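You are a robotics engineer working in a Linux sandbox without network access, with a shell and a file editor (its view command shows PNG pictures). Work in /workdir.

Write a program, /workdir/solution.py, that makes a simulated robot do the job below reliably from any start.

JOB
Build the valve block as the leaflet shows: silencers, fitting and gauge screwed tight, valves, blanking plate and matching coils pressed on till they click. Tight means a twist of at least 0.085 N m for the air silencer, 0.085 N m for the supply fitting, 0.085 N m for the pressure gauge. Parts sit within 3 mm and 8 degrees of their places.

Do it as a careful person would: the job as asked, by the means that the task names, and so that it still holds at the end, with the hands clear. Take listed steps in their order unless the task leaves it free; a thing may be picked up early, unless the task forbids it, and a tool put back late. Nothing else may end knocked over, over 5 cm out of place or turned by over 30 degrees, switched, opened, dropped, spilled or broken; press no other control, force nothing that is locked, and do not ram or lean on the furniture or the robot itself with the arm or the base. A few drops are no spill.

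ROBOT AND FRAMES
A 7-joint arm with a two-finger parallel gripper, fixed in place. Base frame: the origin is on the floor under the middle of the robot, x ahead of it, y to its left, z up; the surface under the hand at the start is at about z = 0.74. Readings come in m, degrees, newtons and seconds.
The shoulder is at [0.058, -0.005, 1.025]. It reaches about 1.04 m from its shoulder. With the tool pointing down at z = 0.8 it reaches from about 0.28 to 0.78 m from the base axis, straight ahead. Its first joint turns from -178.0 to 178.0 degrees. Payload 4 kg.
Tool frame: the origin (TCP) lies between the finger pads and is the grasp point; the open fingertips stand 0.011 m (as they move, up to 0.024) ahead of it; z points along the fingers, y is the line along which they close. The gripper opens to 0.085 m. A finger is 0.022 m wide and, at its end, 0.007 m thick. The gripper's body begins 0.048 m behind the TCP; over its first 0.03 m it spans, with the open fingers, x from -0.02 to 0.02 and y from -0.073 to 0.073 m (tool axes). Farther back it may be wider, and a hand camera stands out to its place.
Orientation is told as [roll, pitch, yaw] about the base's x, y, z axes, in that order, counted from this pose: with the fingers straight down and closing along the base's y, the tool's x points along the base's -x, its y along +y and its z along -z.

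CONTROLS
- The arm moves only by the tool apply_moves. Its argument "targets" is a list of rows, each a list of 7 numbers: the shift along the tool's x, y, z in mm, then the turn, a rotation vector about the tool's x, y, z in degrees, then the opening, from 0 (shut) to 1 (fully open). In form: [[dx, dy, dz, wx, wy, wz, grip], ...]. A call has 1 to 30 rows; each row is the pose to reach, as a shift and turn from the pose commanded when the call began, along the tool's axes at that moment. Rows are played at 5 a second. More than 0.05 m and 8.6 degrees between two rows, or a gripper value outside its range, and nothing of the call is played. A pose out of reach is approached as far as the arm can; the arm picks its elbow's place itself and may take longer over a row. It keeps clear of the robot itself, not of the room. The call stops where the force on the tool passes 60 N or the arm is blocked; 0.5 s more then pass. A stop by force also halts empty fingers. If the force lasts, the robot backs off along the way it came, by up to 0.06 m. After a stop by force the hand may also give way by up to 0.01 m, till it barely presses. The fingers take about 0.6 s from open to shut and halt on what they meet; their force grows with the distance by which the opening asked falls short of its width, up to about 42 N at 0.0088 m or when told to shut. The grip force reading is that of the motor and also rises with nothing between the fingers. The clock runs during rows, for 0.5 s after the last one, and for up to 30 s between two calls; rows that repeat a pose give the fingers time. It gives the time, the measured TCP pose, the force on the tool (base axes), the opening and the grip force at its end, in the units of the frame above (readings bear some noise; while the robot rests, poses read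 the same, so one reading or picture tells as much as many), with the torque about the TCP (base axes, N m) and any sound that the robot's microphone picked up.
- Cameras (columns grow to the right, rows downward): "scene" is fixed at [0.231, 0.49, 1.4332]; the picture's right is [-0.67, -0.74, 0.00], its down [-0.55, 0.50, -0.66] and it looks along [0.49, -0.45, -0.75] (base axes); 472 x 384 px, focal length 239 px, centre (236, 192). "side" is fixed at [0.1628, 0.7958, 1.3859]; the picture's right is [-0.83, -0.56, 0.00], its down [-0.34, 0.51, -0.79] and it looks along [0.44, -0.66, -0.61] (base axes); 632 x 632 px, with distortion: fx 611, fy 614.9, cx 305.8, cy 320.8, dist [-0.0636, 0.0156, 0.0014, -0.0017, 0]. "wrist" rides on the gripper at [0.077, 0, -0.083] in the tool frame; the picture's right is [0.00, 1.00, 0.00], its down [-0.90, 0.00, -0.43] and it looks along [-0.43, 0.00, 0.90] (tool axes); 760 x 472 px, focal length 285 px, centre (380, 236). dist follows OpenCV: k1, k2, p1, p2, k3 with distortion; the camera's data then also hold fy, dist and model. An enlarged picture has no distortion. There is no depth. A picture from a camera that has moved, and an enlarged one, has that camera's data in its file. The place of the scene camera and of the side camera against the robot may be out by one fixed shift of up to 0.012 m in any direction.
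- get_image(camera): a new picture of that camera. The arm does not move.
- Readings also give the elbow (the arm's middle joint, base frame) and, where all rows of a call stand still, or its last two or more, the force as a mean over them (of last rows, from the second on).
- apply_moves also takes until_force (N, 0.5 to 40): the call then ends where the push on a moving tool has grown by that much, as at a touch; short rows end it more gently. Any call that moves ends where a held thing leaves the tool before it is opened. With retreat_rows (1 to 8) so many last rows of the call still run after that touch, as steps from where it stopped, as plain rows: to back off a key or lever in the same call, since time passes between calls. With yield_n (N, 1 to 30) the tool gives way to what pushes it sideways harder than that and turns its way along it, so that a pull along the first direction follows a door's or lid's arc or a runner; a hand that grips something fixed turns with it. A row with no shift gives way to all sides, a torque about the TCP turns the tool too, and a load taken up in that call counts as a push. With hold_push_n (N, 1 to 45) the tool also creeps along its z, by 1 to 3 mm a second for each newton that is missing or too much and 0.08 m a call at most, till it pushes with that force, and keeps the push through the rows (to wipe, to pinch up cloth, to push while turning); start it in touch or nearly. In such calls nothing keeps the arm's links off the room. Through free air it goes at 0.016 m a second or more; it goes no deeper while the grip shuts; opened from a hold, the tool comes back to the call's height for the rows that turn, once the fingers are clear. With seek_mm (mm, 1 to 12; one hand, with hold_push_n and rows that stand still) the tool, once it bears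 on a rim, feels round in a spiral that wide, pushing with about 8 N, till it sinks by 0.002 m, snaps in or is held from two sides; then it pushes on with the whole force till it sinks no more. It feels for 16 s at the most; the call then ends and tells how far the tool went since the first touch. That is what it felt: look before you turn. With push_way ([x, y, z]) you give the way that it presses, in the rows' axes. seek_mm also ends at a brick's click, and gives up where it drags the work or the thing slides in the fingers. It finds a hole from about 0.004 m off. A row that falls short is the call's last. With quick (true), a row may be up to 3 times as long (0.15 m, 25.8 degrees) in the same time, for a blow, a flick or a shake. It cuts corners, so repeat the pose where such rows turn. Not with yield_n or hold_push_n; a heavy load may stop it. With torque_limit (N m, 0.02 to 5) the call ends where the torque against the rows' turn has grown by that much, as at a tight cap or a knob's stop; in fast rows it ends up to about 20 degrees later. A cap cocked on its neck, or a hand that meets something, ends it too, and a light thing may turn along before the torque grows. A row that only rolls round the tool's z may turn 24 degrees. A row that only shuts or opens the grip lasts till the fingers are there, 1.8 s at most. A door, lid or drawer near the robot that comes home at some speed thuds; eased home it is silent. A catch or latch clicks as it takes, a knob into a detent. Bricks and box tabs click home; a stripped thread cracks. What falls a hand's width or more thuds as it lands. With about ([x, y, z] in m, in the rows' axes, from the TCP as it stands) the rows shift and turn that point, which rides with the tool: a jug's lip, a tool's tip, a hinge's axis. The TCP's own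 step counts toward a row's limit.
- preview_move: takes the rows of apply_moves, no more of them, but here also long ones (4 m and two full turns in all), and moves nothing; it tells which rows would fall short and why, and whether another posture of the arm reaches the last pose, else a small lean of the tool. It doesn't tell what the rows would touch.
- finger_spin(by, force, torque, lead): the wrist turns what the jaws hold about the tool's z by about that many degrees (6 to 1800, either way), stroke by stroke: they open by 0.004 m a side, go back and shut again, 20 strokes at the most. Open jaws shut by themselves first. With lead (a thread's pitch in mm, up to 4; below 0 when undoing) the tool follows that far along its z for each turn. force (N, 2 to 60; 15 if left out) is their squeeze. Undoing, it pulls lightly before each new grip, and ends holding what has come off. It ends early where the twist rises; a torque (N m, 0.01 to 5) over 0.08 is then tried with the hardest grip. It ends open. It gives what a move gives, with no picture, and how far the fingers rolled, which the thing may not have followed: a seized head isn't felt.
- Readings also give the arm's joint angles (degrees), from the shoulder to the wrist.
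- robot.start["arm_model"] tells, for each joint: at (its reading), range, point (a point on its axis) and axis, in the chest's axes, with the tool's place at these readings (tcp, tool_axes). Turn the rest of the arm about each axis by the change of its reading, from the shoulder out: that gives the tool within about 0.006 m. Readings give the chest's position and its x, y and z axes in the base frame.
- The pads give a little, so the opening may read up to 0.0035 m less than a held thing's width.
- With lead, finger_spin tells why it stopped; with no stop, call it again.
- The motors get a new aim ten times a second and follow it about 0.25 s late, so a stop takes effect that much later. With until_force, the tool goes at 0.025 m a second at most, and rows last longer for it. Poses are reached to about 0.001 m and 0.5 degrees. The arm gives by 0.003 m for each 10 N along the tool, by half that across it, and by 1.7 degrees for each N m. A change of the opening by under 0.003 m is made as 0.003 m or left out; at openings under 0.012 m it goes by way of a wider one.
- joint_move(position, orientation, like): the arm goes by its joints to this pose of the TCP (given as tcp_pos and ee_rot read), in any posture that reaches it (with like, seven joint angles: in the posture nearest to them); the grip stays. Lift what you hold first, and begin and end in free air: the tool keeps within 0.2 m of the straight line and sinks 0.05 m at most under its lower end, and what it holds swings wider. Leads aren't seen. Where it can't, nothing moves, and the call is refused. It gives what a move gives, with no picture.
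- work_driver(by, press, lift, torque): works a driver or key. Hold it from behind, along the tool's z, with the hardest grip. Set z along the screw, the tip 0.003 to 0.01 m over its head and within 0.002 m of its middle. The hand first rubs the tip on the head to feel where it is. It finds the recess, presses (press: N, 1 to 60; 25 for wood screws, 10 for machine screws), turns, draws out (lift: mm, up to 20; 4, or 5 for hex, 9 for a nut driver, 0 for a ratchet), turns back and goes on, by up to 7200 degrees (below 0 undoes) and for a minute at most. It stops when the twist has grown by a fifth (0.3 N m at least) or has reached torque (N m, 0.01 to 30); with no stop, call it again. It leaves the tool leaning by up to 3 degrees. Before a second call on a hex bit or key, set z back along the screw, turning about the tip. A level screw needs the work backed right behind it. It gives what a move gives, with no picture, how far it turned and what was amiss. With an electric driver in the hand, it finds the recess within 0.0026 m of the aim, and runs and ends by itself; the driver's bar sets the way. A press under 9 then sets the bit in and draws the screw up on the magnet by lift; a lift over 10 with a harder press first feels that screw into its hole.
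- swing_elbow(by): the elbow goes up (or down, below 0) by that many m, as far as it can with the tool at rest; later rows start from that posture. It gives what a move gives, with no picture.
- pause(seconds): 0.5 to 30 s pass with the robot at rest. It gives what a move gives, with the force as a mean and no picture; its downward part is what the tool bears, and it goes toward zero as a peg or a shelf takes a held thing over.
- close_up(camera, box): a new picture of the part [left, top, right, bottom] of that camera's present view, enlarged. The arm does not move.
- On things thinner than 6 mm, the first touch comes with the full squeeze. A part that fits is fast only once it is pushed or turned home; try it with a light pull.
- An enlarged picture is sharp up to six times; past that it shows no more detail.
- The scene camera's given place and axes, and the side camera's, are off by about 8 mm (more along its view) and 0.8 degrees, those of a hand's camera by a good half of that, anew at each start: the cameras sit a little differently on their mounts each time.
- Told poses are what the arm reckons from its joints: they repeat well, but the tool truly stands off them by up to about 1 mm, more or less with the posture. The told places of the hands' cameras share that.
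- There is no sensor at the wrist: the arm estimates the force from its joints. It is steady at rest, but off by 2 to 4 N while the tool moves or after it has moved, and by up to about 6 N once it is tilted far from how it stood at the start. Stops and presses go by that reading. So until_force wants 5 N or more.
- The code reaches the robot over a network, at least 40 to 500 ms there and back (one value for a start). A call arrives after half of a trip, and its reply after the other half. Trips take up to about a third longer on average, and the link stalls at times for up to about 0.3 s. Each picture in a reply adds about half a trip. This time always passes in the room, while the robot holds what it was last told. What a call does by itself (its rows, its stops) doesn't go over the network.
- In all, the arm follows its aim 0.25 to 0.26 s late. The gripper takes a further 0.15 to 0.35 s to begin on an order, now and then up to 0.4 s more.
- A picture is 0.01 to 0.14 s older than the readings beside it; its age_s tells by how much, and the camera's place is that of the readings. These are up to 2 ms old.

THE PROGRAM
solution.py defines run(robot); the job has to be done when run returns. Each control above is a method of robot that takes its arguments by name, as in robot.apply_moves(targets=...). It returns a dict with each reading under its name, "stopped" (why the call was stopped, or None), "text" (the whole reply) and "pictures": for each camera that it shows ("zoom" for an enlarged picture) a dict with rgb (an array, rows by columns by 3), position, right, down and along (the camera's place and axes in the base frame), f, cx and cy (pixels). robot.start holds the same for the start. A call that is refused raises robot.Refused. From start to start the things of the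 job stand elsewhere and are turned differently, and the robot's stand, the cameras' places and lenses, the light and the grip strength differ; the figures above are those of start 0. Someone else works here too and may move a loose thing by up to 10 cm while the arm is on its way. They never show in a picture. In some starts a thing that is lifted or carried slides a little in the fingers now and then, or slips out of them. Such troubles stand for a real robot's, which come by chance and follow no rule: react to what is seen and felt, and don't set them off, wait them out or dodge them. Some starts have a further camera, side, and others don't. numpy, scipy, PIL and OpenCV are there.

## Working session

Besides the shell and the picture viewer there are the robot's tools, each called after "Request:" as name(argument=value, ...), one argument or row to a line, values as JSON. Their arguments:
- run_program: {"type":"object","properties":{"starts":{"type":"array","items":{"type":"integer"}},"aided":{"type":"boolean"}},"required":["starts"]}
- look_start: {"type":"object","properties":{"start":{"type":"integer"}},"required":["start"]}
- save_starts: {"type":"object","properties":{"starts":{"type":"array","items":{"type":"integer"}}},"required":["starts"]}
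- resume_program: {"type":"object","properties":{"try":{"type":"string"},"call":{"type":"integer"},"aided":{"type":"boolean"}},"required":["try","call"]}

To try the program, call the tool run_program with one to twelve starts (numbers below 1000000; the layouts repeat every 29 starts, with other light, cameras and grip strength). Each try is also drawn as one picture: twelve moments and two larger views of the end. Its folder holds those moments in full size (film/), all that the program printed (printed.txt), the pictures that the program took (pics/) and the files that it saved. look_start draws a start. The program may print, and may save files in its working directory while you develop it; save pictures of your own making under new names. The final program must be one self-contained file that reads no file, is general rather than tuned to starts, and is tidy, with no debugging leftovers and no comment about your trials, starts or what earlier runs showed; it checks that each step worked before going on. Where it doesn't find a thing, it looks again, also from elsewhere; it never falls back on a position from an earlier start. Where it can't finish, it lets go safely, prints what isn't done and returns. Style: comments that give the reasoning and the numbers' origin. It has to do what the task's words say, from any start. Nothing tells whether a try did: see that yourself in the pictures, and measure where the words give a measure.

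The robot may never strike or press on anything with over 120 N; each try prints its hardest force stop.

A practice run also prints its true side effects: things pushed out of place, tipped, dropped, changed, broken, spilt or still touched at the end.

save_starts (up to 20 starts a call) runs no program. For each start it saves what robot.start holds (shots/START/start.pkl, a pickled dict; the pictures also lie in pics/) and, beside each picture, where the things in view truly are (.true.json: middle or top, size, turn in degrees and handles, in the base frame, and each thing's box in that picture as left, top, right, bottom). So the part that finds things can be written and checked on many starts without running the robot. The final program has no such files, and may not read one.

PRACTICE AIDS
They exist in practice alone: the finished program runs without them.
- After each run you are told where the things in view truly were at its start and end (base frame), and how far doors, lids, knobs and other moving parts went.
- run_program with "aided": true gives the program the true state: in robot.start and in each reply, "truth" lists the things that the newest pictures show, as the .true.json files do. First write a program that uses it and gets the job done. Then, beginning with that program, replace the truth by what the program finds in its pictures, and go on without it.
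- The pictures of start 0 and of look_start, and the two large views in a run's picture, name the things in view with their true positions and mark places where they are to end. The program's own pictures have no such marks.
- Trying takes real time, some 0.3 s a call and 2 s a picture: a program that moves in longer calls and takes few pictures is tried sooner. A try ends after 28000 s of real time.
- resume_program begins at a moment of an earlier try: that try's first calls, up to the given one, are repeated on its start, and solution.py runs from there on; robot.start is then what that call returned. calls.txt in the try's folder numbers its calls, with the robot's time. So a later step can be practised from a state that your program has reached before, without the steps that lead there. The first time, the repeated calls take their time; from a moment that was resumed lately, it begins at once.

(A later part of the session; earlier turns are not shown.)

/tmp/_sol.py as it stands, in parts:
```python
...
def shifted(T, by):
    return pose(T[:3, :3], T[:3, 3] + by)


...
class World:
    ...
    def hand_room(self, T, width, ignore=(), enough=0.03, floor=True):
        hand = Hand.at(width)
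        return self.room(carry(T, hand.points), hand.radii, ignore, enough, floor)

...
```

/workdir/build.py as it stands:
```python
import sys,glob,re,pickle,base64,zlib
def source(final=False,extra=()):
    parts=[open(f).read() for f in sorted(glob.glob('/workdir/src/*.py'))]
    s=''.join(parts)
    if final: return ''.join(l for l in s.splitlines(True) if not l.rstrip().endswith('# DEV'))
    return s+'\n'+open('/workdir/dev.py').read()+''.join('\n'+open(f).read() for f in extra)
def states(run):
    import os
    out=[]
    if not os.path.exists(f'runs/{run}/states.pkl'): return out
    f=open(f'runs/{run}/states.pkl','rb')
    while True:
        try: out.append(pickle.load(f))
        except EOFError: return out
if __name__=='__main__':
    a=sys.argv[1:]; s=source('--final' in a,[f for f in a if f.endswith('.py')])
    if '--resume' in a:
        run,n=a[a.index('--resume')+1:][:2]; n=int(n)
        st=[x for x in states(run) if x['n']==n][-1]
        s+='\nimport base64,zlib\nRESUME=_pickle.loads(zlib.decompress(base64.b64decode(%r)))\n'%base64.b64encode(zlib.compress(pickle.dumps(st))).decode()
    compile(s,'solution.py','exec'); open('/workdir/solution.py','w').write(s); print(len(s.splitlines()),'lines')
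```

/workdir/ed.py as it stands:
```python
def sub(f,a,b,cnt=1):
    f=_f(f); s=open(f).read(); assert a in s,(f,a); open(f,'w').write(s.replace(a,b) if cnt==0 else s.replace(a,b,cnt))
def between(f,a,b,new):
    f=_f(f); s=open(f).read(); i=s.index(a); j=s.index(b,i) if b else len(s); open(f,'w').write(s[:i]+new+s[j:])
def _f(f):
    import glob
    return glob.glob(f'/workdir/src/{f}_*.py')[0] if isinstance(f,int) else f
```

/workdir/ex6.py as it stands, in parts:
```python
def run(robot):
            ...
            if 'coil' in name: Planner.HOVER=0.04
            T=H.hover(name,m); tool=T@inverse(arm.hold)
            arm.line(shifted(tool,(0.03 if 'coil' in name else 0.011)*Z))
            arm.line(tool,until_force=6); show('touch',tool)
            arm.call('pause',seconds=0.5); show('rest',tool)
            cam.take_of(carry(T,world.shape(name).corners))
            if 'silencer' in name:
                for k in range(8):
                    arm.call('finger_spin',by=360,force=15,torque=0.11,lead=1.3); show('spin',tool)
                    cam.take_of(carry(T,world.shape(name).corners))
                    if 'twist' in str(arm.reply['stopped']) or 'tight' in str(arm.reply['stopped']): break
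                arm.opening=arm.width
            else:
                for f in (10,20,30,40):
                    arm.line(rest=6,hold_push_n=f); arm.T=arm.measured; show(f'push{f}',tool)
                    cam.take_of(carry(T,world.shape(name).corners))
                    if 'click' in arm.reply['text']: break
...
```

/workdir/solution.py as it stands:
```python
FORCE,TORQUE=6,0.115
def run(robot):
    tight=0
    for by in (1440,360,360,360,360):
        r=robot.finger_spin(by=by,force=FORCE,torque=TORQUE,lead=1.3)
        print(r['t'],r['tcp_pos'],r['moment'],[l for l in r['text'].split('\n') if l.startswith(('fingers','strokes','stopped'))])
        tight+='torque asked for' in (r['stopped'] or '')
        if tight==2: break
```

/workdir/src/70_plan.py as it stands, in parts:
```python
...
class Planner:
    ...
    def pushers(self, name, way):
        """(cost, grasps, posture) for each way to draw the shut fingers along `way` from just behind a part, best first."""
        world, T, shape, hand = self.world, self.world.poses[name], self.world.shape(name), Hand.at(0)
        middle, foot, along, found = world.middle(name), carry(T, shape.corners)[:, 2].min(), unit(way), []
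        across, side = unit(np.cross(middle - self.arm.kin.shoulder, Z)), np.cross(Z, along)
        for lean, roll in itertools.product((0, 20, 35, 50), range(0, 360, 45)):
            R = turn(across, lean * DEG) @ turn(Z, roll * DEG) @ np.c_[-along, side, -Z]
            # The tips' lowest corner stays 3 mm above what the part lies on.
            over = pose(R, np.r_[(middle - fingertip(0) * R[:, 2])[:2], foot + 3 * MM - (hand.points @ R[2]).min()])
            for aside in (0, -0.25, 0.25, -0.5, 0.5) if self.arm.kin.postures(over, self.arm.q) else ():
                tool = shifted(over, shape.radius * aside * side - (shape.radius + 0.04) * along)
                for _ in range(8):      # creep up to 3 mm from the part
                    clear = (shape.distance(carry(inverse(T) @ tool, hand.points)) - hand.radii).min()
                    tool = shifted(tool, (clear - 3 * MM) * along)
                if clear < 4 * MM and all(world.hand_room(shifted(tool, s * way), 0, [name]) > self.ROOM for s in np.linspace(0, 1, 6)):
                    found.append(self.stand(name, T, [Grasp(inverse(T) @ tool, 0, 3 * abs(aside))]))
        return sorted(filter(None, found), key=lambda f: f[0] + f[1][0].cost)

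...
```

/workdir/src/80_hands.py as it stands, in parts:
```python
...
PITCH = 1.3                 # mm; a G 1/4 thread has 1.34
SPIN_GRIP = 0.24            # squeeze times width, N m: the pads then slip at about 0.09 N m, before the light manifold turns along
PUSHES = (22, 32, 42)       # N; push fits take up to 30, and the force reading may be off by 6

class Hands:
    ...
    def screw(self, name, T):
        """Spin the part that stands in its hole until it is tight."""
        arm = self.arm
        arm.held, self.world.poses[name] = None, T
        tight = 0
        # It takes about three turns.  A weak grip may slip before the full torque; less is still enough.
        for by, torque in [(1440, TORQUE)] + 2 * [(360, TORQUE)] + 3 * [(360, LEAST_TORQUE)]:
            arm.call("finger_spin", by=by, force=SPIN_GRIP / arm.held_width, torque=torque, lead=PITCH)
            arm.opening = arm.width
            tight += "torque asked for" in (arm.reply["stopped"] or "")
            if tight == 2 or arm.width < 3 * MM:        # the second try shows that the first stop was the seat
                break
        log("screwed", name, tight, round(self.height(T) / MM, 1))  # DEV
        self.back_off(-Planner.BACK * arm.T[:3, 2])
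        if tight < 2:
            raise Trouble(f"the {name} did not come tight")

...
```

```bash
cd /workdir; python3 - <<'E'
from ed import *
sub(80,'''SPIN_GRIP = 0.24            # squeeze times width, N m: the pads then slip at about 0.09 N m, before the light manifold turns along
''','')
sub(80,'force=SPIN_GRIP / arm.held_width','force=15')
sub(70,'''                if clear < 4 * MM and all(world.hand_room(shifted(tool, s * way), 0, [name]) > self.ROOM for s in np.linspace(0, 1, 6)):
''','''                path = (shifted(tool, s * way) for s in np.linspace(0, 1, 6))
                if clear < 4 * MM and all(world.hand_room(step, 0, [name]) > self.ROOM for step in path):
''')
E
python3 build.py --final; python3 -m py_compile solution.py; grep -n "DEV\|log(\|RESUME\|TRUTH\|truth\|open(\|pickle\|checkpoint" solution.py; grep -n -i "trial\|\brun [0-9]\|start [0-9]\|earlier run\|practice" solution.py; sed -n 1,60p solution.py
```

```text
2181 lines
1718:    def to_open(self, name):
1757:        move = self.to_bench(name) or self.to_open(name)
"""Builds the valve block from the loose parts on the bench, in the leaflet's order.

All seeing is done with the wrist camera.  Models of the things are fitted to the edges in enlarged
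pictures, and the camera's true seat on the hand is measured on the manifold and the two holders.
Each part has to be held from above to be fitted, so one that lies on its side is first stood in its
holder.  Screwed parts are spun until the torque rises twice; pressed parts are pushed until they
click.  Every stage is checked by sight or feel, and after any trouble the part is looked for again.
"""
import contextlib
import itertools
import math

import cv2
import numpy as np
from scipy.spatial import ConvexHull

MM = 0.001
DEG = math.pi / 180
X, Y, Z = np.eye(3)
BENCH_Z = 0.74          # the work surface, from the task


class Trouble(Exception):
    """A step did not work; the caller looks again and retries."""


class Refusal(Trouble):
    """The robot refused a call; nothing has moved."""


# A picture that shows nothing of use can also break the sums; that too calls for another look.
FAULTS = (Trouble, ValueError, LookupError, cv2.error)


# ---------------------------------------------------------------- poses

def turn(axis, angle):
    """Rotation matrix about a unit axis."""
    return cv2.Rodrigues(np.asarray(axis, float) * angle)[0]


def rotvec(R):
    return cv2.Rodrigues(np.ascontiguousarray(R))[0].ravel()


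def pose(R=None, p=(0, 0, 0)):
    T = np.eye(4)
    if R is not None:
        T[:3, :3] = R
    T[:3, 3] = p
    return T


def flat_pose(x, y, z, yaw):
    return pose(turn(Z, yaw), (x, y, z))


def inverse(T):
    return pose(T[:3, :3].T, -T[:3, :3].T @ T[:3, 3])
```

```bash
cd /workdir; cat src/60_scene.py | grep -v "# DEV"
```

```text
# ---------------------------------------------------------------- keeping the world up to date

# In the order in which they are searched for: what is found no longer confuses the smaller ones.
PARTS = ("blue valve", "red valve", "yellow valve", "plate", "gauge", "blue coil", "red coil", "yellow coil",
         "silencer 1", "silencer 2", "fitting")


class Scene:
    """Finds the things on the bench with the wrist camera and writes them into the world."""

    def __init__(self, camera):
        self.camera, self.arm, self.world = camera, camera.arm, camera.world

    def survey(self):
        """Find the bench and what is on it, and the camera's true seat."""
        self.world.poses = {}
        # Until the bench is known, keep above anything that may stand on it.
        self.world.fences = [(box("black", (-2000, 2000), (-2000, 2000), (0, 270)), flat_pose(0, 0, BENCH_Z, 0))]
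        wide = []
        for azimuths in ((-20, 15, 50), (75, 0, -50)):
            for azimuth in np.radians(azimuths):
                out = np.array([math.cos(azimuth), math.sin(azimuth), 0])
                T = self.camera.stance(0.74 * out + BENCH_Z * Z, 0.48 * out + 1.33 * Z, azimuth)
                found = self.arm.posture(T)
                with contextlib.suppress(Refusal):
                    if found:
                        self.arm.travel(T, found[1])
                wide.append(self.camera.take())
            score, bench = find_block("bench", wide, half=1.3, cell=8 * MM)[0]
            if score > 0.4:     # the bench gives 0.5 to 0.6, anything else under 0.35
                break
        else:
            raise Trouble("the bench was not found")
        self.set_bench(bench, wide)
        blocks = [find_block(name, wide, bench.T[:2, 3], 0.65, within=self.world.on_bench)[0][1] for name in BLOCKS]
        fit(blocks, wide, (10, 7, 5, 4))
        self.world.poses.update({g.name: g.T for g in blocks})
        self.world.poses["leaflet"] = find_leaflet(self.world.bench, wide).T
        views = self.scan()
        self.calibrate(blocks, wide + views)
        self.set_bench(bench, wide)
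        self.world.poses["leaflet"] = find_leaflet(self.world.bench, wide).T
        self.set_fences()
        self.search(views)

    def set_fences(self):
        """The partition stands right behind the bench, the packing table with its tall things at its right end."""
        self.world.fences = [(box("black", (-1500, 1500), (250, 400), (0, 1500)), self.world.bench),
                             (box("black", (600, 1500), (-450, 400), (0, 90)), self.world.bench),
                             (box("black", (620, 1500), (50, 400), (0, 280)), self.world.bench)]

    def set_bench(self, bench, views):
        fit([bench], views, (15, 10, 6, 4))
        faces_robot = bench.T[:2, 1] @ bench.T[:2, 3] > 0
        self.world.bench = bench.T if faces_robot else bench.T @ flat_pose(0, 0, 0, math.pi)
        front = carry(self.world.bench, [(x, y, 0) for x in np.arange(-0.5, 0.5, 0.01) for y in np.arange(-0.23, 0, 0.01)])
        colours = np.vstack([v.sample(v.rgb, v.project(front[~v.hidden(front)])[None])[0] for v in views
                             if not v.hidden(front).all()]) + 0.004
        self.camera.bench_colour = np.median(colours / colours[:, 1:2], axis=0)

    def scan(self):
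        """Pictures of the whole bench, each spot from two places a quarter of a metre apart."""
        bench, views = self.world.bench, []
        rear = math.atan2(bench[1, 1], bench[0, 1])
        spots = np.array(list(itertools.product(np.arange(-0.55, 0.56, 0.025), np.arange(-0.25, 0.26, 0.025), [0.01])))
        spots = spots[np.linalg.norm(carry(bench, spots)[:, :2], axis=1) < 1.05]        # farther ones are out of reach
        for x in np.linspace(0.52, -0.52, 5):
            sight = bench[:3, :3] @ unit(np.array([-0.4 * x, 0.2, -1]))
            with contextlib.suppress(Trouble):
                self.camera.look_at(carry(bench, (0.8 * x, -0.06, 0)), 0.5, sight, headings=rear + np.radians([0, -25, 25]))
                views += self.camera.cover(carry(bench, spots[np.abs(spots[:, 0] - x) < 0.29]))
        return views

    def calibrate(self, blocks, views):
        """Fit the camera's seat to the three blocks, seen with the hand turned many ways."""
        manifold = blocks[0]
        sights = []
        for heading in np.radians([-100, 0, 100]) + math.atan2(manifold.T[1, 3], manifold.T[0, 3]):
            with contextlib.suppress(Trouble):
                sights.append(self.camera.look_at(self.world.middle("manifold"), 0.4, unlike=sights, headings=[heading]))
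                views.append(self.camera.take_of(carry(manifold.T, manifold.shape.corners)))
        fit(blocks, views, (12, 8, 6, 4, 3, 2), self.camera)
        # Only the holes tell the manifold's two ends apart.
        ways = [Guess("manifold", manifold.T @ flat_pose(0, 0, 0, yaw), FLAT) for yaw in (0, math.pi)]
        for way in ways:
            fit([way], views, (2, 1.2, 0.8))
        blocks[0] = max(ways, key=lambda g: g.support)
        fit(blocks, views, (2, 1.2, 0.8, 0.8), self.camera)
        self.world.poses.update({g.name: g.T for g in blocks})

    def search(self, views):
        """Find all loose parts afresh in these pictures; the doubtful ones get a close look."""
        names = [name for name in PARTS if name not in self.world.fitted and name != self.arm.held]
        for name in names:
            self.world.poses.pop(name, None)
        for look_closely in (False, True):
            for name in names:
                if name not in self.world.poses:
                    guesses = find_part(name, views, self.world.bench[:2, 3], 0.6)
                    if guesses and guesses[0].score > SURE:
                        self.world.poses[name] = settled(guesses[0], views).T
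                    elif look_closely:
                        with contextlib.suppress(Trouble):      # it is looked for again when its turn comes
                            self.confirm_any(name, guesses)

    def views_of(self, spot, half, count=2, ignore=(), distance=0.3):
        """Enlarged pictures of a spot from directions that differ by some 35 degrees."""
        sights, views = [], []
        for _ in range(count):
            sights.append(self.camera.look_at(spot, distance, ignore=ignore, unlike=sights))
            views.append(self.camera.take_of(spot + half * np.array([X, -X, Y, -Y])))
        return views

    def confirm(self, name, T, reach=0.025):
        """Look closely at where a part is thought to be.  Tells whether it is there, and notes its pose."""
        shape = self.world.shape(name)
        spot = carry(T, shape.middle)
        views = self.views_of(spot, shape.radius + reach, ignore=[name], distance=0.3 + reach)
        guesses = find_part(name, views, spot, reach, T)
        if guesses[0].score > LIKELY:
            self.world.poses[name] = settled(guesses[0], views).T
        return guesses[0].score > LIKELY

    def confirm_any(self, name, guesses):
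        return any(self.confirm(name, T) for _, T in distinct([(g.score, g.T) for g in guesses], 4, 0.04, math.pi))

    def locate(self, name):
        """Look closely at a part; where it is not in its place, look round that and then everywhere."""
        world = self.world
        if name in world.poses:
            if self.confirm(name, world.poses[name]):
                return
            spot, reach = world.middle(name), 0.15      # things are moved by up to 10 cm
            guesses = find_part(name, self.views_of(spot, reach + 0.03, ignore=[name], distance=0.45), spot, reach)
            if self.confirm_any(name, [g for g in guesses if g.score > 0.35]):
                return
        self.search(self.scan())
        if name not in world.poses or not self.confirm(name, world.poses[name]):
            raise Trouble(f"the {name} was not found")

    def locate_block(self, name):
        """Measure a block's place afresh, since pushing and screwing shift it.  Gives the pictures taken."""
        world, name = self.world, name if name in BLOCKS else "manifold"
        for reach, count in ((0.02, 1), (0.13, 2)):
            spot, was, size = world.middle(name), world.poses[name], SHAPES[name].radius + reach
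            views = self.views_of(spot, size, count, [name, *world.fitted], 0.33 + reach)
            guesses = [Guess(name, was, FLAT)] + [g for _, g in find_block(name, views, spot, size + 0.01)]
            for guess in guesses:
                fit([guess], views, (6, 4, 3, 2, 1.2, 0.8))
            # Of two poses that look alike, the one that is turned less from the last is the likelier.
            best = max(guesses, key=lambda g: g.support - 0.05 * gap(g.T, was)[1])
            if best.support > (0.65 if count == 1 else 0.5):
                world.move_block(name, best.T)
                return views
        raise Trouble(f"the {name} was not found")

    def sits_right(self, name, block, seat, views):
        """Whether the pictures show the part at `seat` (in the block's frame), within the task's 3 mm and 8 degrees.

        No part can sink below its seat, so what reads that way is the pictures' error of depth.
        """
        base = Guess(block, self.world.poses[block], leeway(1.5, 0.3, 0.05, 0.4))
        fit([base], views, (3, 2, 1.2, 0.8))
        goal = base.T @ seat
        is_round = family(name) not in ("valve", "plate")
        part = best_fit(name, [goal], leeway(0.7, 4, 3, 20 if is_round else 3), views)
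        off, askew = (part.T - goal)[:3, 3], gap(same_roll(part.T, goal) if is_round else part.T, goal)[1]
        return part.support > 0.5 and np.hypot(*off[:2]) < 2.5 * MM and -5 * MM < off[2] < 2.2 * MM and askew < 7 * DEG


def settled(guess, views):
    """A part that is within a few degrees and mm of resting plainly, or of standing in a holder, is taken to do so."""
    R, shape = guess.T[:3, :3], guess.shape
    kind = World.kind(guess.name)
    for attitude in attitudes(kind)[:3]:
        up = attitude[2]
        if shape.radius < 0.04:     # a round part rests the same however it is rolled
            up = np.r_[unit(R[2, :2]) * np.hypot(*up[:2]), up[2]]
        if angle_between(R[2], up) < 5 * DEG:
            level = R @ turn(unit(np.cross(up, R[2])), angle_between(up, R[2]))
            middle = carry(guess.T, shape.middle)
            ground = views[0].camera.world.ground(middle[None])[0]
            in_hole = up[2] > 0.99 and ground > 0
            height = BENCH_Z + ground - in_hole * SHANK - ((shape.corners - shape.middle) @ attitude[2]).min()
            if abs(middle[2] - height) < 3.5 * MM and not (in_hole and ground > 0.02):      # in the manifold it may stand at any depth
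                resting = Guess(guess.name, pose(level, np.r_[middle[:2], height] - level @ shape.middle), leeway(20, 0.2, 0.3, 20))
                if rate(resting, views, (2, 1.2, 0.8)).score > guess.score - 0.12:
                    return resting
    return guess
```

```bash
cd /workdir; cp solution.py keep/final_a.py; md5sum solution.py
```

```text
8c4c3444a945eb61932eac18cd7a141b  solution.py
```

Request:
run_program(
  starts=[3006,3007,3008,3009,3010,3011,3012,3013,3014,3015],
)

```text
start 3006: the program ran to its end; ended at 1458 s after 665 calls; force stops 0; side effects: none; picture: runs/027_start3006/film.png
truly, at the start (base frame, m): valve manifold middle [0.688, 0.101, 0.756], turned -85.0 degrees; air silencer middle [0.727, 0.325, 0.748], turned 37.0 degrees; air silencer middle [0.61, 0.426, 0.748], turned -127.0 degrees; supply fitting middle [0.665, 0.37, 0.749], turned 102.0 degrees; pressure gauge middle [0.57, 0.063, 0.76], turned 175.0 degrees; blue valve middle [0.819, -0.308, 0.75], turned -73.0 degrees; red valve middle [0.547, -0.334, 0.75], turned -89.0 degrees; yellow valve middle [0.545, -0.139, 0.75], turned 166.0 degrees; blanking plate middle [0.503, 0.097, 0.752], turned -3.0 degrees; blue solenoid coil middle [0.621, -0.355, 0.753], turned 9.0 degrees; red solenoid coil middle [0.521, -0.033, 0.753], turned -171.0 degrees; yellow solenoid coil middle [0.572, -0.048, 0.753], turned 155.0 degrees; fitting holder middle [0.615, 0.304, 0.747], turned -90.0 degrees; valve block leaflet middle [0.867, 0.042, 0.873], turned -90.0 degrees; valve holder middle [0.678, -0.195, 0.747], turned -90.0 degrees
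truly, at the end (base frame, m): valve manifold middle [0.682, 0.105, 0.756], turned -86.0 degrees; air silencer middle [0.65, 0.213, 0.785], turned 124.0 degrees; air silencer middle [0.702, 0.217, 0.785], turned 35.0 degrees; supply fitting middle [0.653, 0.163, 0.782], turned 94.0 degrees; pressure gauge middle [0.703, 0.167, 0.79], turned -153.0 degrees; blue valve middle [0.683, 0.118, 0.797], turned -86.0 degrees; red valve middle [0.685, 0.078, 0.796], turned -86.0 degrees; yellow valve middle [0.688, 0.039, 0.797], turned -86.0 degrees; blanking plate middle [0.69, -0.002, 0.776], turned 94.0 degrees; blue solenoid coil middle [0.705, 0.12, 0.815], turned 42.0 degrees; red solenoid coil middle [0.707, 0.08, 0.815], turned -160.0 degrees; yellow solenoid coil middle [0.71, 0.041, 0.815], turned 163.0 degrees; valve holder middle [0.678, -0.195, 0.747], turned -90.0 degrees; valve block leaflet middle [0.867, 0.042, 0.873], turned -90.0 degrees; fitting holder middle [0.615, 0.304, 0.747], turned -90.0 degrees
The valve block is built.

start 3007: the program ran to its end; ended at 1337 s after 573 calls; force stops 0; side effects: none; picture: runs/027_start3007/film.png
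truly, at the start (base frame, m): valve manifold middle [0.576, 0.153, 0.756], turned -89.0 degrees; air silencer middle [0.411, 0.279, 0.748], turned -84.0 degrees; air silencer middle [0.423, 0.218, 0.748], turned -91.0 degrees; supply fitting middle [0.471, 0.275, 0.749], turned -23.0 degrees; pressure gauge middle [0.574, 0.491, 0.76], turned 26.0 degrees; blue valve middle [0.513, -0.076, 0.75], turned -171.0 degrees; red valve middle [0.454, -0.048, 0.75], turned -61.0 degrees; yellow valve middle [0.447, -0.279, 0.75], turned 41.0 degrees; blanking plate middle [0.712, -0.281, 0.752], turned 120.0 degrees; blue solenoid coil middle [0.411, 0.07, 0.753], turned -129.0 degrees; red solenoid coil middle [0.484, -0.135, 0.753], turned -150.0 degrees; yellow solenoid coil middle [0.446, 0.159, 0.753], turned -55.0 degrees; fitting holder middle [0.543, 0.36, 0.747], turned -90.0 degrees
truly, at the end (base frame, m): valve manifold middle [0.576, 0.153, 0.756], turned -89.0 degrees; air silencer middle [0.601, 0.264, 0.785], turned 125.0 degrees; air silencer middle [0.549, 0.263, 0.785], turned 30.0 degrees; supply fitting middle [0.55, 0.213, 0.782], turned 150.0 degrees; pressure gauge middle [0.6, 0.214, 0.79], turned 115.0 degrees; blue valve middle [0.577, 0.166, 0.797], turned -89.0 degrees; red valve middle [0.578, 0.126, 0.796], turned -89.0 degrees; yellow valve middle [0.579, 0.086, 0.796], turned -89.0 degrees; blanking plate middle [0.579, 0.046, 0.776], turned 91.0 degrees; blue solenoid coil middle [0.599, 0.167, 0.815], turned -96.0 degrees; red solenoid coil middle [0.6, 0.127, 0.815], turned -119.0 degrees; yellow solenoid coil middle [0.601, 0.087, 0.815], turned -79.0 degrees; valve holder middle [0.6, -0.125, 0.747], turned -81.0 degrees; valve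 block leaflet middle [0.775, 0.125, 0.873], turned -90.0 degrees
The valve block is built.

start 3008: the program ran to its end; ended at 1338 s after 609 calls; force stops 0; side effects: none; picture: runs/027_start3008/film.png
truly, at the start (base frame, m): valve manifold middle [0.62, 0.18, 0.756], turned -95.0 degrees; air silencer middle [0.64, 0.543, 0.748], turned 80.0 degrees; air silencer middle [0.476, 0.349, 0.748], turned 147.0 degrees; supply fitting middle [0.445, 0.181, 0.749], turned -33.0 degrees; pressure gauge middle [0.762, 0.43, 0.76], turned 106.0 degrees; blue valve middle [0.553, -0.246, 0.75], turned -24.0 degrees; red valve middle [0.76, -0.16, 0.75], turned -153.0 degrees; yellow valve middle [0.59, 0.028, 0.763], turned -77.0 degrees; blanking plate middle [0.478, -0.133, 0.752], turned -173.0 degrees; blue solenoid coil middle [0.529, 0.245, 0.753], turned -158.0 degrees; red solenoid coil middle [0.522, 0.142, 0.753], turned 104.0 degrees; yellow solenoid coil middle [0.529, -0.139, 0.753], turned -7.0 degrees; fitting holder middle [0.593, 0.41, 0.747], turned -90.0 degrees; valve block leaflet middle [0.804, 0.162, 0.873], turned -89.0 degrees
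truly, at the end (base frame, m): valve manifold middle [0.62, 0.181, 0.756], turned -95.0 degrees; air silencer middle [0.657, 0.288, 0.785], turned 116.0 degrees; air silencer middle [0.605, 0.292, 0.785], turned 26.0 degrees; supply fitting middle [0.601, 0.243, 0.782], turned 56.0 degrees; pressure gauge middle [0.651, 0.239, 0.79], turned 76.0 degrees; blue valve middle [0.623, 0.194, 0.797], turned -95.0 degrees; red valve middle [0.62, 0.154, 0.797], turned -95.0 degrees; yellow valve middle [0.617, 0.114, 0.797], turned -95.0 degrees; blanking plate middle [0.613, 0.074, 0.776], turned 85.0 degrees; blue solenoid coil middle [0.645, 0.192, 0.815], turned 151.0 degrees; red solenoid coil middle [0.642, 0.152, 0.815], turned 71.0 degrees; yellow solenoid coil middle [0.639, 0.112, 0.815], turned -26.0 degrees; valve block leaflet middle [0.804, 0.162, 0.873], turned -89.0 degrees; valve holder middle [0.628, -0.095, 0.747], turned -90.0 degrees; fitting holder middle [0.593, 0.41, 0.747], turned -90.0 degrees
The valve block is built.

start 3009: the program ran to its end; ended at 1705 s after 745 calls; force stops 0; side effects: none; picture: runs/027_start3009/film.png
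truly, at the start (base frame, m): valve manifold middle [0.648, 0.064, 0.756], turned -88.0 degrees; air silencer middle [0.643, 0.432, 0.748], turned -123.0 degrees; air silencer middle [0.471, 0.108, 0.748], turned -130.0 degrees; supply fitting middle [0.668, 0.3, 0.749], turned -39.0 degrees; pressure gauge middle [0.549, 0.135, 0.76], turned 53.0 degrees; blue valve middle [0.441, -0.164, 0.75], turned 120.0 degrees; red valve middle [0.552, -0.315, 0.75], turned -37.0 degrees; yellow valve middle [0.507, -0.025, 0.75], turned 9.0 degrees; blanking plate middle [0.804, -0.256, 0.752], turned -67.0 degrees; blue solenoid coil middle [0.52, -0.224, 0.753], turned -13.0 degrees; red solenoid coil middle [0.779, -0.188, 0.753], turned 53.0 degrees; yellow solenoid coil middle [0.724, -0.288, 0.753], turned -33.0 degrees; fitting holder middle [0.625, 0.365, 0.747], turned -114.0 degrees
truly, at the end (base frame, m): valve manifold middle [0.649, 0.064, 0.756], turned -88.0 degrees; air silencer middle [0.673, 0.175, 0.785], turned 155.0 degrees; air silencer middle [0.621, 0.173, 0.785], turned 124.0 degrees; supply fitting middle [0.622, 0.123, 0.782], turned 32.0 degrees; pressure gauge middle [0.672, 0.125, 0.79], turned -156.0 degrees; blue valve middle [0.65, 0.077, 0.797], turned -88.0 degrees; red valve middle [0.651, 0.037, 0.796], turned -88.0 degrees; yellow valve middle [0.653, -0.003, 0.796], turned -88.0 degrees; blanking plate middle [0.653, -0.043, 0.776], turned -88.0 degrees; blue solenoid coil middle [0.672, 0.077, 0.815], turned 17.0 degrees; red solenoid coil middle [0.673, 0.038, 0.815], turned 108.0 degrees; yellow solenoid coil middle [0.675, -0.002, 0.815], turned 14.0 degrees; valve holder middle [0.629, -0.197, 0.747], turned -90.0 degrees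; valve block leaflet middle [0.813, 0.075, 0.873], turned -90.0 degrees
The valve block is built.

start 3010: the program ran to its end; ended at 1521 s after 672 calls; force stops 0; side effects: none; picture: runs/027_start3010/film.png
truly, at the start (base frame, m): valve manifold middle [0.645, 0.186, 0.756], turned -85.0 degrees; air silencer middle [0.484, 0.28, 0.748], turned -67.0 degrees; air silencer middle [0.542, 0.289, 0.748], turned -26.0 degrees; supply fitting middle [0.497, 0.169, 0.749], turned -153.0 degrees; pressure gauge middle [0.723, 0.467, 0.76], turned 54.0 degrees; blue valve middle [0.682, -0.021, 0.75], turned 165.0 degrees; red valve middle [0.764, -0.26, 0.75], turned 42.0 degrees; yellow valve middle [0.495, -0.075, 0.75], turned 63.0 degrees; blanking plate middle [0.465, 0.051, 0.752], turned -106.0 degrees; blue solenoid coil middle [0.518, -0.02, 0.753], turned -90.0 degrees; red solenoid coil middle [0.551, 0.149, 0.753], turned -142.0 degrees; yellow solenoid coil middle [0.489, -0.169, 0.753], turned -36.0 degrees; valve holder middle [0.628, -0.095, 0.747], turned -90.0 degrees; valve block leaflet middle [0.817, 0.141, 0.873], turned -90.0 degrees
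truly, at the end (base frame, m): valve manifold middle [0.638, 0.181, 0.756], turned -87.0 degrees; air silencer middle [0.608, 0.29, 0.785], turned 63.0 degrees; air silencer middle [0.66, 0.292, 0.785], turned 155.0 degrees; supply fitting middle [0.61, 0.24, 0.782], turned 93.0 degrees; pressure gauge middle [0.66, 0.242, 0.79], turned 113.0 degrees; blue valve middle [0.639, 0.194, 0.797], turned -87.0 degrees; red valve middle [0.641, 0.154, 0.797], turned -87.0 degrees; yellow valve middle [0.643, 0.114, 0.796], turned -87.0 degrees; blanking plate middle [0.644, 0.074, 0.776], turned -87.0 degrees; blue solenoid coil middle [0.661, 0.195, 0.815], turned -62.0 degrees; red solenoid coil middle [0.663, 0.155, 0.815], turned -114.0 degrees; yellow solenoid coil middle [0.665, 0.115, 0.815], turned -115.0 degrees; valve block leaflet middle [0.817, 0.141, 0.873], turned -90.0 degrees; valve holder middle [0.625, -0.094, 0.747], turned -88.0 degrees; fitting holder middle [0.581, 0.404, 0.747], turned -91.0 degrees
The valve block is built.

start 3011: the program ran to its end; ended at 1469 s after 635 calls; force stops 0; side effects: none; picture: runs/027_start3011/film.png
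truly, at the start (base frame, m): valve manifold middle [0.748, 0.053, 0.756], turned -85.0 degrees; air silencer middle [0.768, 0.359, 0.748], turned 42.0 degrees; air silencer middle [0.638, 0.003, 0.748], turned -103.0 degrees; supply fitting middle [0.609, 0.26, 0.749], turned -144.0 degrees; pressure gauge middle [0.652, 0.395, 0.76], turned 156.0 degrees; blue valve middle [0.899, -0.22, 0.75], turned -31.0 degrees; red valve middle [0.617, -0.107, 0.75], turned 120.0 degrees; yellow valve middle [0.834, -0.356, 0.75], turned -158.0 degrees; blanking plate middle [0.598, 0.105, 0.752], turned 128.0 degrees; blue solenoid coil middle [0.591, -0.309, 0.753], turned 50.0 degrees; red solenoid coil middle [0.579, -0.226, 0.753], turned 121.0 degrees; yellow solenoid coil middle [0.65, -0.25, 0.753], turned -29.0 degrees; blue module box middle [0.443, -0.635, 0.753], turned -92.0 degrees
truly, at the end (base frame, m): valve manifold middle [0.75, 0.053, 0.756], turned -85.0 degrees; air silencer middle [0.768, 0.165, 0.785], turned 125.0 degrees; air silencer middle [0.716, 0.16, 0.785], turned -176.0 degrees; supply fitting middle [0.72, 0.11, 0.782], turned 4.0 degrees; pressure gauge middle [0.77, 0.115, 0.79], turned 19.0 degrees; blue valve middle [0.751, 0.066, 0.797], turned -85.0 degrees; red valve middle [0.754, 0.026, 0.797], turned -85.0 degrees; yellow valve middle [0.757, -0.014, 0.796], turned -85.0 degrees; blanking plate middle [0.76, -0.054, 0.776], turned 95.0 degrees; blue solenoid coil middle [0.773, 0.068, 0.815], turned 114.0 degrees; red solenoid coil middle [0.776, 0.028, 0.815], turned 94.0 degrees; yellow solenoid coil middle [0.779, -0.012, 0.815], turned 3.0 degrees; valve block leaflet middle [0.917, 0.07, 0.873], turned -90.0 degrees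; valve holder middle [0.728, -0.195, 0.747], turned -90.0 degrees
The valve block is built.

start 3012: the program ran to its end; ended at 1523 s after 695 calls; force stops 0; side effects: none; picture: runs/027_start3012/film.png
truly, at the start (base frame, m): valve manifold middle [0.746, 0.026, 0.756], turned -86.0 degrees; air silencer middle [0.807, 0.374, 0.748], turned -111.0 degrees; air silencer middle [0.589, 0.262, 0.748], turned 151.0 degrees; supply fitting middle [0.561, -0.056, 0.749], turned -8.0 degrees; pressure gauge middle [0.61, 0.355, 0.76], turned -89.0 degrees; blue valve middle [0.816, -0.284, 0.752], turned 1.0 degrees; red valve middle [0.592, -0.151, 0.75], turned -55.0 degrees; yellow valve middle [0.651, -0.292, 0.75], turned -4.0 degrees; blanking plate middle [0.602, 0.036, 0.752], turned 103.0 degrees; blue solenoid coil middle [0.559, -0.299, 0.753], turned -93.0 degrees; red solenoid coil middle [0.842, -0.402, 0.753], turned 40.0 degrees; yellow solenoid coil middle [0.626, -0.38, 0.753], turned 44.0 degrees; fitting holder middle [0.693, 0.26, 0.747], turned -90.0 degrees
truly, at the end (base frame, m): valve manifold middle [0.743, 0.026, 0.756], turned -86.0 degrees; air silencer middle [0.712, 0.135, 0.785], turned 7.0 degrees; air silencer middle [0.764, 0.138, 0.785], turned -84.0 degrees; supply fitting middle [0.715, 0.085, 0.782], turned 95.0 degrees; pressure gauge middle [0.765, 0.088, 0.79], turned 121.0 degrees; blue valve middle [0.744, 0.039, 0.796], turned -86.0 degrees; red valve middle [0.747, 0.0, 0.797], turned -86.0 degrees; yellow valve middle [0.749, -0.04, 0.796], turned -86.0 degrees; blanking plate middle [0.752, -0.08, 0.776], turned 94.0 degrees; blue solenoid coil middle [0.766, 0.041, 0.815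], turned -67.0 degrees; red solenoid coil middle [0.769, 0.001, 0.815], turned -12.0 degrees; yellow solenoid coil middle [0.771, -0.039, 0.815], turned 77.0 degrees; valve holder middle [0.744, -0.223, 0.747], turned -88.0 degrees; valve block leaflet middle [0.917, 0.02, 0.873], turned -90.0 degrees
The valve block is built.

start 3013: the program ran to its end; ended at 1418 s after 604 calls; force stops 0; side effects: none; picture: runs/027_start3013/film.png
truly, at the start (base frame, m): valve manifold middle [0.636, 0.12, 0.756], turned -90.0 degrees; air silencer middle [0.694, 0.382, 0.748], turned 5.0 degrees; air silencer middle [0.621, 0.48, 0.748], turned -154.0 degrees; supply fitting middle [0.659, 0.282, 0.749], turned 170.0 degrees; pressure gauge middle [0.538, 0.251, 0.76], turned -47.0 degrees; blue valve middle [0.51, -0.029, 0.75], turned 107.0 degrees; red valve middle [0.508, -0.322, 0.75], turned 55.0 degrees; yellow valve middle [0.508, 0.122, 0.75], turned -157.0 degrees; blanking plate middle [0.757, -0.167, 0.752], turned 7.0 degrees; blue solenoid coil middle [0.673, -0.283, 0.753], turned 33.0 degrees; red solenoid coil middle [0.514, -0.191, 0.753], turned 146.0 degrees; yellow solenoid coil middle [0.508, -0.125, 0.753], turned -120.0 degrees; valve holder middle [0.628, -0.145, 0.747], turned -90.0 degrees
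truly, at the end (base frame, m): valve manifold middle [0.637, 0.12, 0.756], turned -90.0 degrees; air silencer middle [0.613, 0.23, 0.785], turned 2.0 degrees; air silencer middle [0.665, 0.23, 0.785], turned 32.0 degrees; supply fitting middle [0.613, 0.18, 0.782], turned 30.0 degrees; pressure gauge middle [0.663, 0.18, 0.79], turned -132.0 degrees; blue valve middle [0.639, 0.133, 0.796], turned -90.0 degrees; red valve middle [0.639, 0.093, 0.797], turned -90.0 degrees; yellow valve middle [0.639, 0.053, 0.797], turned -90.0 degrees; blanking plate middle [0.639, 0.013, 0.776], turned 90.0 degrees; blue solenoid coil middle [0.661, 0.133, 0.815], turned 62.0 degrees; red solenoid coil middle [0.661, 0.093, 0.815], turned 178.0 degrees; yellow solenoid coil middle [0.661, 0.053, 0.815], turned -90.0 degrees; valve holder middle [0.628, -0.147, 0.747], turned -90.0 degrees; valve block leaflet middle [0.817, 0.12, 0.873], turned -90.0 degrees
The valve block is built.

start 3014: the program ran to its end; ended at 1590 s after 619 calls; force stops 0; side effects: none; picture: runs/027_start3014/film.png
truly, at the start (base frame, m): valve manifold middle [0.701, 0.012, 0.756], turned -89.0 degrees; air silencer middle [0.704, 0.36, 0.748], turned -52.0 degrees; air silencer middle [0.602, 0.046, 0.748], turned -149.0 degrees; supply fitting middle [0.726, 0.234, 0.749], turned 164.0 degrees; pressure gauge middle [0.543, 0.115, 0.76], turned 148.0 degrees; blue valve middle [0.579, -0.054, 0.75], turned 31.0 degrees; red valve middle [0.535, -0.418, 0.75], turned 142.0 degrees; yellow valve middle [0.493, -0.023, 0.75], turned -122.0 degrees; blanking plate middle [0.681, -0.254, 0.759], turned -86.0 degrees; blue solenoid coil middle [0.774, -0.287,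 0.753], turned 133.0 degrees; red solenoid coil middle [0.517, -0.141, 0.753], turned 134.0 degrees; yellow solenoid coil middle [0.577, -0.18, 0.753], turned -53.0 degrees; fitting holder middle [0.643, 0.26, 0.747], turned -90.0 degrees; valve block leaflet middle [0.864, 0.013, 0.873], turned -90.0 degrees
truly, at the end (base frame, m): valve manifold middle [0.685, 0.021, 0.756], turned -105.0 degrees; air silencer middle [0.741, 0.12, 0.785], turned 78.0 degrees; air silencer middle [0.691, 0.134, 0.785], turned 16.0 degrees; supply fitting middle [0.677, 0.086, 0.782], turned 165.0 degrees; pressure gauge middle [0.726, 0.072, 0.79], turned 99.0 degrees; blue valve middle [0.69, 0.033, 0.796], turned -105.0 degrees; red valve middle [0.68, -0.005, 0.796], turned -105.0 degrees; yellow valve middle [0.669, -0.044, 0.796], turned -105.0 degrees; blanking plate middle [0.658, -0.082, 0.776], turned -105.0 degrees; blue solenoid coil middle [0.712, 0.027, 0.815], turned 119.0 degrees; red solenoid coil middle [0.701, -0.011, 0.815], turned 147.0 degrees; yellow solenoid coil middle [0.69, -0.05, 0.815], turned -28.0 degrees; valve block leaflet middle [0.864, 0.013, 0.873], turned -90.0 degrees; valve holder middle [0.682, -0.276, 0.747], turned -85.0 degrees
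The valve block is built.

start 3015: the program ran to its end; ended at 1493 s after 623 calls; force stops 0; side effects: none; picture: runs/027_start3015/film.png
truly, at the start (base frame, m): valve manifold middle [0.686, 0.17, 0.756], turned -90.0 degrees; air silencer middle [0.728, 0.364, 0.748], turned -167.0 degrees; air silencer middle [0.604, 0.269, 0.748], turned -174.0 degrees; supply fitting middle [0.554, 0.336, 0.749], turned 177.0 degrees; pressure gauge middle [0.561, 0.11, 0.76], turned 5.0 degrees; blue valve middle [0.8, -0.168, 0.75], turned -131.0 degrees; red valve middle [0.593, -0.134, 0.75], turned -79.0 degrees; yellow valve middle [0.663, -0.257, 0.75], turned -36.0 degrees; blanking plate middle [0.581, 0.195, 0.752], turned 60.0 degrees; blue solenoid coil middle [0.59, -0.032, 0.753], turned -106.0 degrees; red solenoid coil middle [0.588, 0.028, 0.753], turned 145.0 degrees; yellow solenoid coil middle [0.568, -0.239, 0.753], turned 22.0 degrees
truly, at the end (base frame, m): valve manifold middle [0.687, 0.17, 0.756], turned -90.0 degrees; air silencer middle [0.714, 0.28, 0.785], turned 94.0 degrees; air silencer middle [0.662, 0.28, 0.785], turned 120.0 degrees; supply fitting middle [0.662, 0.23, 0.782], turned 31.0 degrees; pressure gauge middle [0.712, 0.23, 0.79], turned -157.0 degrees; blue valve middle [0.689, 0.183, 0.797], turned -90.0 degrees; red valve middle [0.689, 0.143, 0.797], turned -90.0 degrees; yellow valve middle [0.689, 0.103, 0.796], turned -90.0 degrees; blanking plate middle [0.689, 0.063, 0.776], turned 90.0 degrees; blue solenoid coil middle [0.711, 0.183, 0.815], turned -109.0 degrees; red solenoid coil middle [0.711, 0.143, 0.815], turned 148.0 degrees; yellow solenoid coil middle [0.711, 0.103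, 0.815], turned 32.0 degrees; valve holder middle [0.678, -0.095, 0.747], turned -90.0 degrees; valve block leaflet middle [0.865, 0.267, 0.873], turned -91.0 degrees; fitting holder middle [0.642, 0.41, 0.747], turned -90.0 degrees
The valve block is built.
```

```bash
cd /workdir; ls runs/027_start3014; grep -n finger_spin runs/027_start3014/calls.txt | cut -d: -f2 | tr '\n' ';'; cat > spin_t.py <<'E'
def yaw(robot):
    r=robot.get_image(camera='scene')
    return [(t.get('turn_deg',t.get('turn')) if 1 else 0) for t in r['truth'] if 'manifold' in t['name'] or 'gauge' in t['name']]
def run(robot):
    print([t for t in robot.get_image(camera='scene')['truth'] if 'manifold' in str(t)])
E
python3 -c "
import json;d=json.load(open('shots/0/pics/000_scene.true.json'));print(str(d)[:500])"
```

```text
calls.txt
film
film.png
pics
printed.txt
solution.py
112 302.6 s finger_spin;113 328.3 s finger_spin;114 340.0 s finger_spin;163 488.5 s finger_spin;164 514.5 s finger_spin;165 526.1 s finger_spin;236 714.5 s finger_spin;237 751.5 s finger_spin;238 763.0 s finger_spin;288 916.2 s finger_spin;289 942.1 s finger_spin;290 955.3 s finger_spin;{'time_s': 0.0, 'things': [{'name': 'valve manifold', 'centre': [0.631, 0.19, 0.756], 'size': [0.26, 0.093, 0.032], 'yaw': 46.0, 'tilt': 0, 'foot_top_z': [0.74, 0.772], 'box': [183, 200, 260, 228]}, {'name': 'air silencer', 'centre': [0.612, 0.355, 0.748], 'size': [0.02, 0.017, 0.042], 'yaw': -112.0, 'tilt': 94, 'foot_top_z': [0.739, 0.758], 'box': [184, 239, 191, 252]}, {'name': 'air silencer', 'centre': [0.648, 0.559, 0.748], 'size': [0.02, 0.017, 0.042], 'yaw': 143.0, 'tilt': 94, 'foot_top_z'
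```

```bash
cd /workdir; cat > spin_t.py <<'E'
def yaw(robot):
    t=robot.get_image(camera='scene')['truth']; t=t['things'] if isinstance(t,dict) else t
    return [(x['name'][:9],x['yaw']) for x in t if 'manifold' in x['name'] or 'gauge' in x['name']]
def run(robot):
    tight=0; print(yaw(robot))
    for by,force,torque in PLAN:
        r=robot.finger_spin(by=by,force=force,torque=torque,lead=1.3)
        print(r['t'],by,[l[:40] for l in r['text'].split('\n') if l.startswith(('fingers','strokes','stopped'))],yaw(robot))
        tight+='torque asked for' in (r['stopped'] or '')
        if tight==2: break
E
(echo "PLAN=[(1440,15,.15)]+4*[(360,15,.15)]"; cat spin_t.py) > solution.py
```

```text
(no output)
```

Request:
resume_program(
  try="027_start3014",
  call=287,
  aided=true,
)

```text
start 3014: the program ran to its end; ended at 955 s after 7 calls; force stops 0; side effects: none; picture: runs/028_start3014/film.png
truly, at the start (base frame, m): valve manifold middle [0.701, 0.012, 0.756], turned -89.0 degrees; air silencer middle [0.704, 0.36, 0.748], turned -52.0 degrees; air silencer middle [0.602, 0.046, 0.748], turned -149.0 degrees; supply fitting middle [0.726, 0.234, 0.749], turned 164.0 degrees; pressure gauge middle [0.543, 0.115, 0.76], turned 148.0 degrees; blue valve middle [0.579, -0.054, 0.75], turned 31.0 degrees; red valve middle [0.535, -0.418, 0.75], turned 142.0 degrees; yellow valve middle [0.493, -0.023, 0.75], turned -122.0 degrees; blanking plate middle [0.681, -0.254, 0.759], turned -86.0 degrees; blue solenoid coil middle [0.774, -0.287, 0.753], turned 133.0 degrees; red solenoid coil middle [0.517, -0.141, 0.753], turned 134.0 degrees; yellow solenoid coil middle [0.577, -0.18, 0.753], turned -53.0 degrees; fitting holder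 middle [0.643, 0.26, 0.747], turned -90.0 degrees; valve block leaflet middle [0.864, 0.013, 0.873], turned -90.0 degrees
truly, at the end (base frame, m): valve manifold middle [0.687, 0.019, 0.756], turned -103.0 degrees; air silencer middle [0.738, 0.12, 0.785], turned 80.0 degrees; air silencer middle [0.687, 0.132, 0.785], turned 19.0 degrees; supply fitting middle [0.676, 0.083, 0.782], turned 167.0 degrees; pressure gauge middle [0.725, 0.072, 0.79], turned 102.0 degrees; blue valve middle [0.579, -0.054, 0.75], turned 31.0 degrees; red valve middle [0.535, -0.418, 0.75], turned 142.0 degrees; yellow valve middle [0.493, -0.023, 0.75], turned -122.0 degrees; blanking plate middle [0.681, -0.254, 0.759], turned -86.0 degrees; blue solenoid coil middle [0.774, -0.287, 0.753], turned 133.0 degrees; red solenoid coil middle [0.517, -0.141, 0.753], turned 134.0 degrees; yellow solenoid coil middle [0.577, -0.18, 0.753], turned -53.0 degrees; valve block leaflet middle [0.864, 0.013, 0.873], turned -90.0 degrees; fitting holder middle [0.642, 0.26, 0.747], turned -90.0 degrees; valve holder middle [0.683, -0.277, 0.747], turned -86.0 degrees
[('valve man', -89.0), ('pressure ', 113.0)]
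915.5 1440 ['fingers rolled: 1010.0', 'strokes: 6'] [('valve man', -89.0), ('pressure ', -177.0)]
940.6 360 ['fingers rolled: 71.0', 'strokes: 3', 'stopped: the twist at the wrist rose to '] [('valve man', -96.0), ('pressure ', 111.0)]
954.1 360 ['fingers rolled: 2.0', 'strokes: 2', 'stopped: the twist at the wrist rose to '] [('valve man', -103.0), ('pressure ', 102.0)]
```

```bash
cd /workdir; sed -i 's/        if tight==2: break//; s/print(r\[.t.\],by,/print(r["t"],(by,force,torque),/' spin_t.py; (echo "PLAN=[(1440,3,.15)]+3*[(360,3,.15)]+2*[(360,3,.07)]+2*[(6,3,.15)]+2*[(6,15,.15)]+2*[(360,3,.11)]+2*[(360,6,.07)]+2*[(360,15,.07)]"; cat spin_t.py) > solution.py
```

```text
(no output)
```

Request:
resume_program(
  try="027_start3014",
  call=287,
  aided=true,
)

```text
start 3014: the program ran to its end; ended at 1119 s after 33 calls; force stops 0; side effects: vb yellow on the floor; picture: runs/029_start3014/film.png
truly, at the start (base frame, m): valve manifold middle [0.701, 0.012, 0.756], turned -89.0 degrees; air silencer middle [0.704, 0.36, 0.748], turned -52.0 degrees; air silencer middle [0.602, 0.046, 0.748], turned -149.0 degrees; supply fitting middle [0.726, 0.234, 0.749], turned 164.0 degrees; pressure gauge middle [0.543, 0.115, 0.76], turned 148.0 degrees; blue valve middle [0.579, -0.054, 0.75], turned 31.0 degrees; red valve middle [0.535, -0.418, 0.75], turned 142.0 degrees; yellow valve middle [0.493, -0.023, 0.75], turned -122.0 degrees; blanking plate middle [0.681, -0.254, 0.759], turned -86.0 degrees; blue solenoid coil middle [0.774, -0.287, 0.753], turned 133.0 degrees; red solenoid coil middle [0.517, -0.141, 0.753], turned 134.0 degrees; yellow solenoid coil middle [0.577, -0.18, 0.753], turned -53.0 degrees; fitting holder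 middle [0.643, 0.26, 0.747], turned -90.0 degrees; valve block leaflet middle [0.864, 0.013, 0.873], turned -90.0 degrees
truly, at the end (base frame, m): valve manifold middle [0.66, 0.045, 0.756], turned -131.0 degrees; air silencer middle [0.753, 0.11, 0.785], turned 52.0 degrees; air silencer middle [0.713, 0.144, 0.785], turned -9.0 degrees; supply fitting middle [0.681, 0.106, 0.782], turned 140.0 degrees; pressure gauge middle [0.718, 0.073, 0.79], turned 73.0 degrees; blue valve middle [0.507, -0.01, 0.75], turned 100.0 degrees; red valve middle [0.535, -0.418, 0.75], turned 142.0 degrees; yellow valve middle [0.362, 0.665, 0.01], turned 120.0 degrees; blanking plate middle [0.681, -0.254, 0.759], turned -86.0 degrees; blue solenoid coil middle [0.774, -0.287, 0.753], turned 133.0 degrees; red solenoid coil middle [0.517, -0.141, 0.753], turned 134.0 degrees; yellow solenoid coil middle [0.577, -0.18, 0.753], turned -53.0 degrees; valve block leaflet middle [0.877, 0.008, 0.873], turned -90.0 degrees; fitting holder middle [0.642, 0.26, 0.747], turned -90.0 degrees; valve holder middle [0.683, -0.277, 0.747], turned -86.0 degrees
[('valve man', -89.0), ('pressure ', 113.0)]
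914.4 (1440, 3, 0.15) ['fingers rolled: 1010.0', 'strokes: 6'] [('valve man', -89.0), ('pressure ', -177.0)]
939.1 (360, 3, 0.15) ['fingers rolled: 72.0', 'strokes: 3', 'stopped: the twist at the wrist rose to '] [('valve man', -95.0), ('pressure ', 112.0)]
952.5 (360, 3, 0.15) ['fingers rolled: 2.0', 'strokes: 2', 'stopped: the twist at the wrist rose to '] [('valve man', -100.0), ('pressure ', 106.0)]
965.0 (360, 3, 0.15) ['fingers rolled: 2.0', 'strokes: 2', 'stopped: the twist at the wrist rose to '] [('valve man', -106.0), ('pressure ', 97.0)]
977.7 (360, 3, 0.07) ['fingers rolled: 0.0', 'strokes: 2', 'stopped: the twist at the wrist rose to '] [('valve man', -110.0), ('pressure ', 95.0)]
990.1 (360, 3, 0.07) ['fingers rolled: 0.0', 'strokes: 2', 'stopped: the twist at the wrist rose to '] [('valve man', -111.0), ('pressure ', 94.0)]
1002.8 (6, 3, 0.15) ['fingers rolled: 0.0', 'strokes: 2', 'stopped: the twist at the wrist rose to '] [('valve man', -114.0), ('pressure ', 90.0)]
1015.6 (6, 3, 0.15) ['fingers rolled: 0.0', 'strokes: 2', 'stopped: the twist at the wrist rose to '] [('valve man', -118.0), ('pressure ', 87.0)]
1028.9 (6, 15, 0.15) ['fingers rolled: 0.0', 'strokes: 2', 'stopped: the twist at the wrist rose to '] [('valve man', -121.0), ('pressure ', 83.0)]
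1041.6 (6, 15, 0.15) ['fingers rolled: 0.0', 'strokes: 2', 'stopped: the twist at the wrist rose to '] [('valve man', -122.0), ('pressure ', 81.0)]
1054.7 (360, 3, 0.11) ['fingers rolled: 0.0', 'strokes: 2', 'stopped: the twist at the wrist rose to '] [('valve man', -127.0), ('pressure ', 80.0)]
1067.3 (360, 3, 0.11) ['fingers rolled: 2.0', 'strokes: 2', 'stopped: the twist at the wrist rose to '] [('valve man', -129.0), ('pressure ', 77.0)]
1079.9 (360, 6, 0.07) ['fingers rolled: 0.0', 'strokes: 2', 'stopped: the twist at the wrist rose to '] [('valve man', -129.0), ('pressure ', 76.0)]
1092.5 (360, 6, 0.07) ['fingers rolled: 0.0', 'strokes: 2', 'stopped: the twist at the wrist rose to '] [('valve man', -130.0), ('pressure ', 75.0)]
1105.0 (360, 15, 0.07) ['fingers rolled: 0.0', 'strokes: 2', 'stopped: the twist at the wrist rose to '] [('valve man', -130.0), ('pressure ', 74.0)]
1118.4 (360, 15, 0.07) ['fingers rolled: 0.0', 'strokes: 2', 'stopped: the twist at the wrist rose to '] [('valve man', -131.0), ('pressure ', 73.0)]
```

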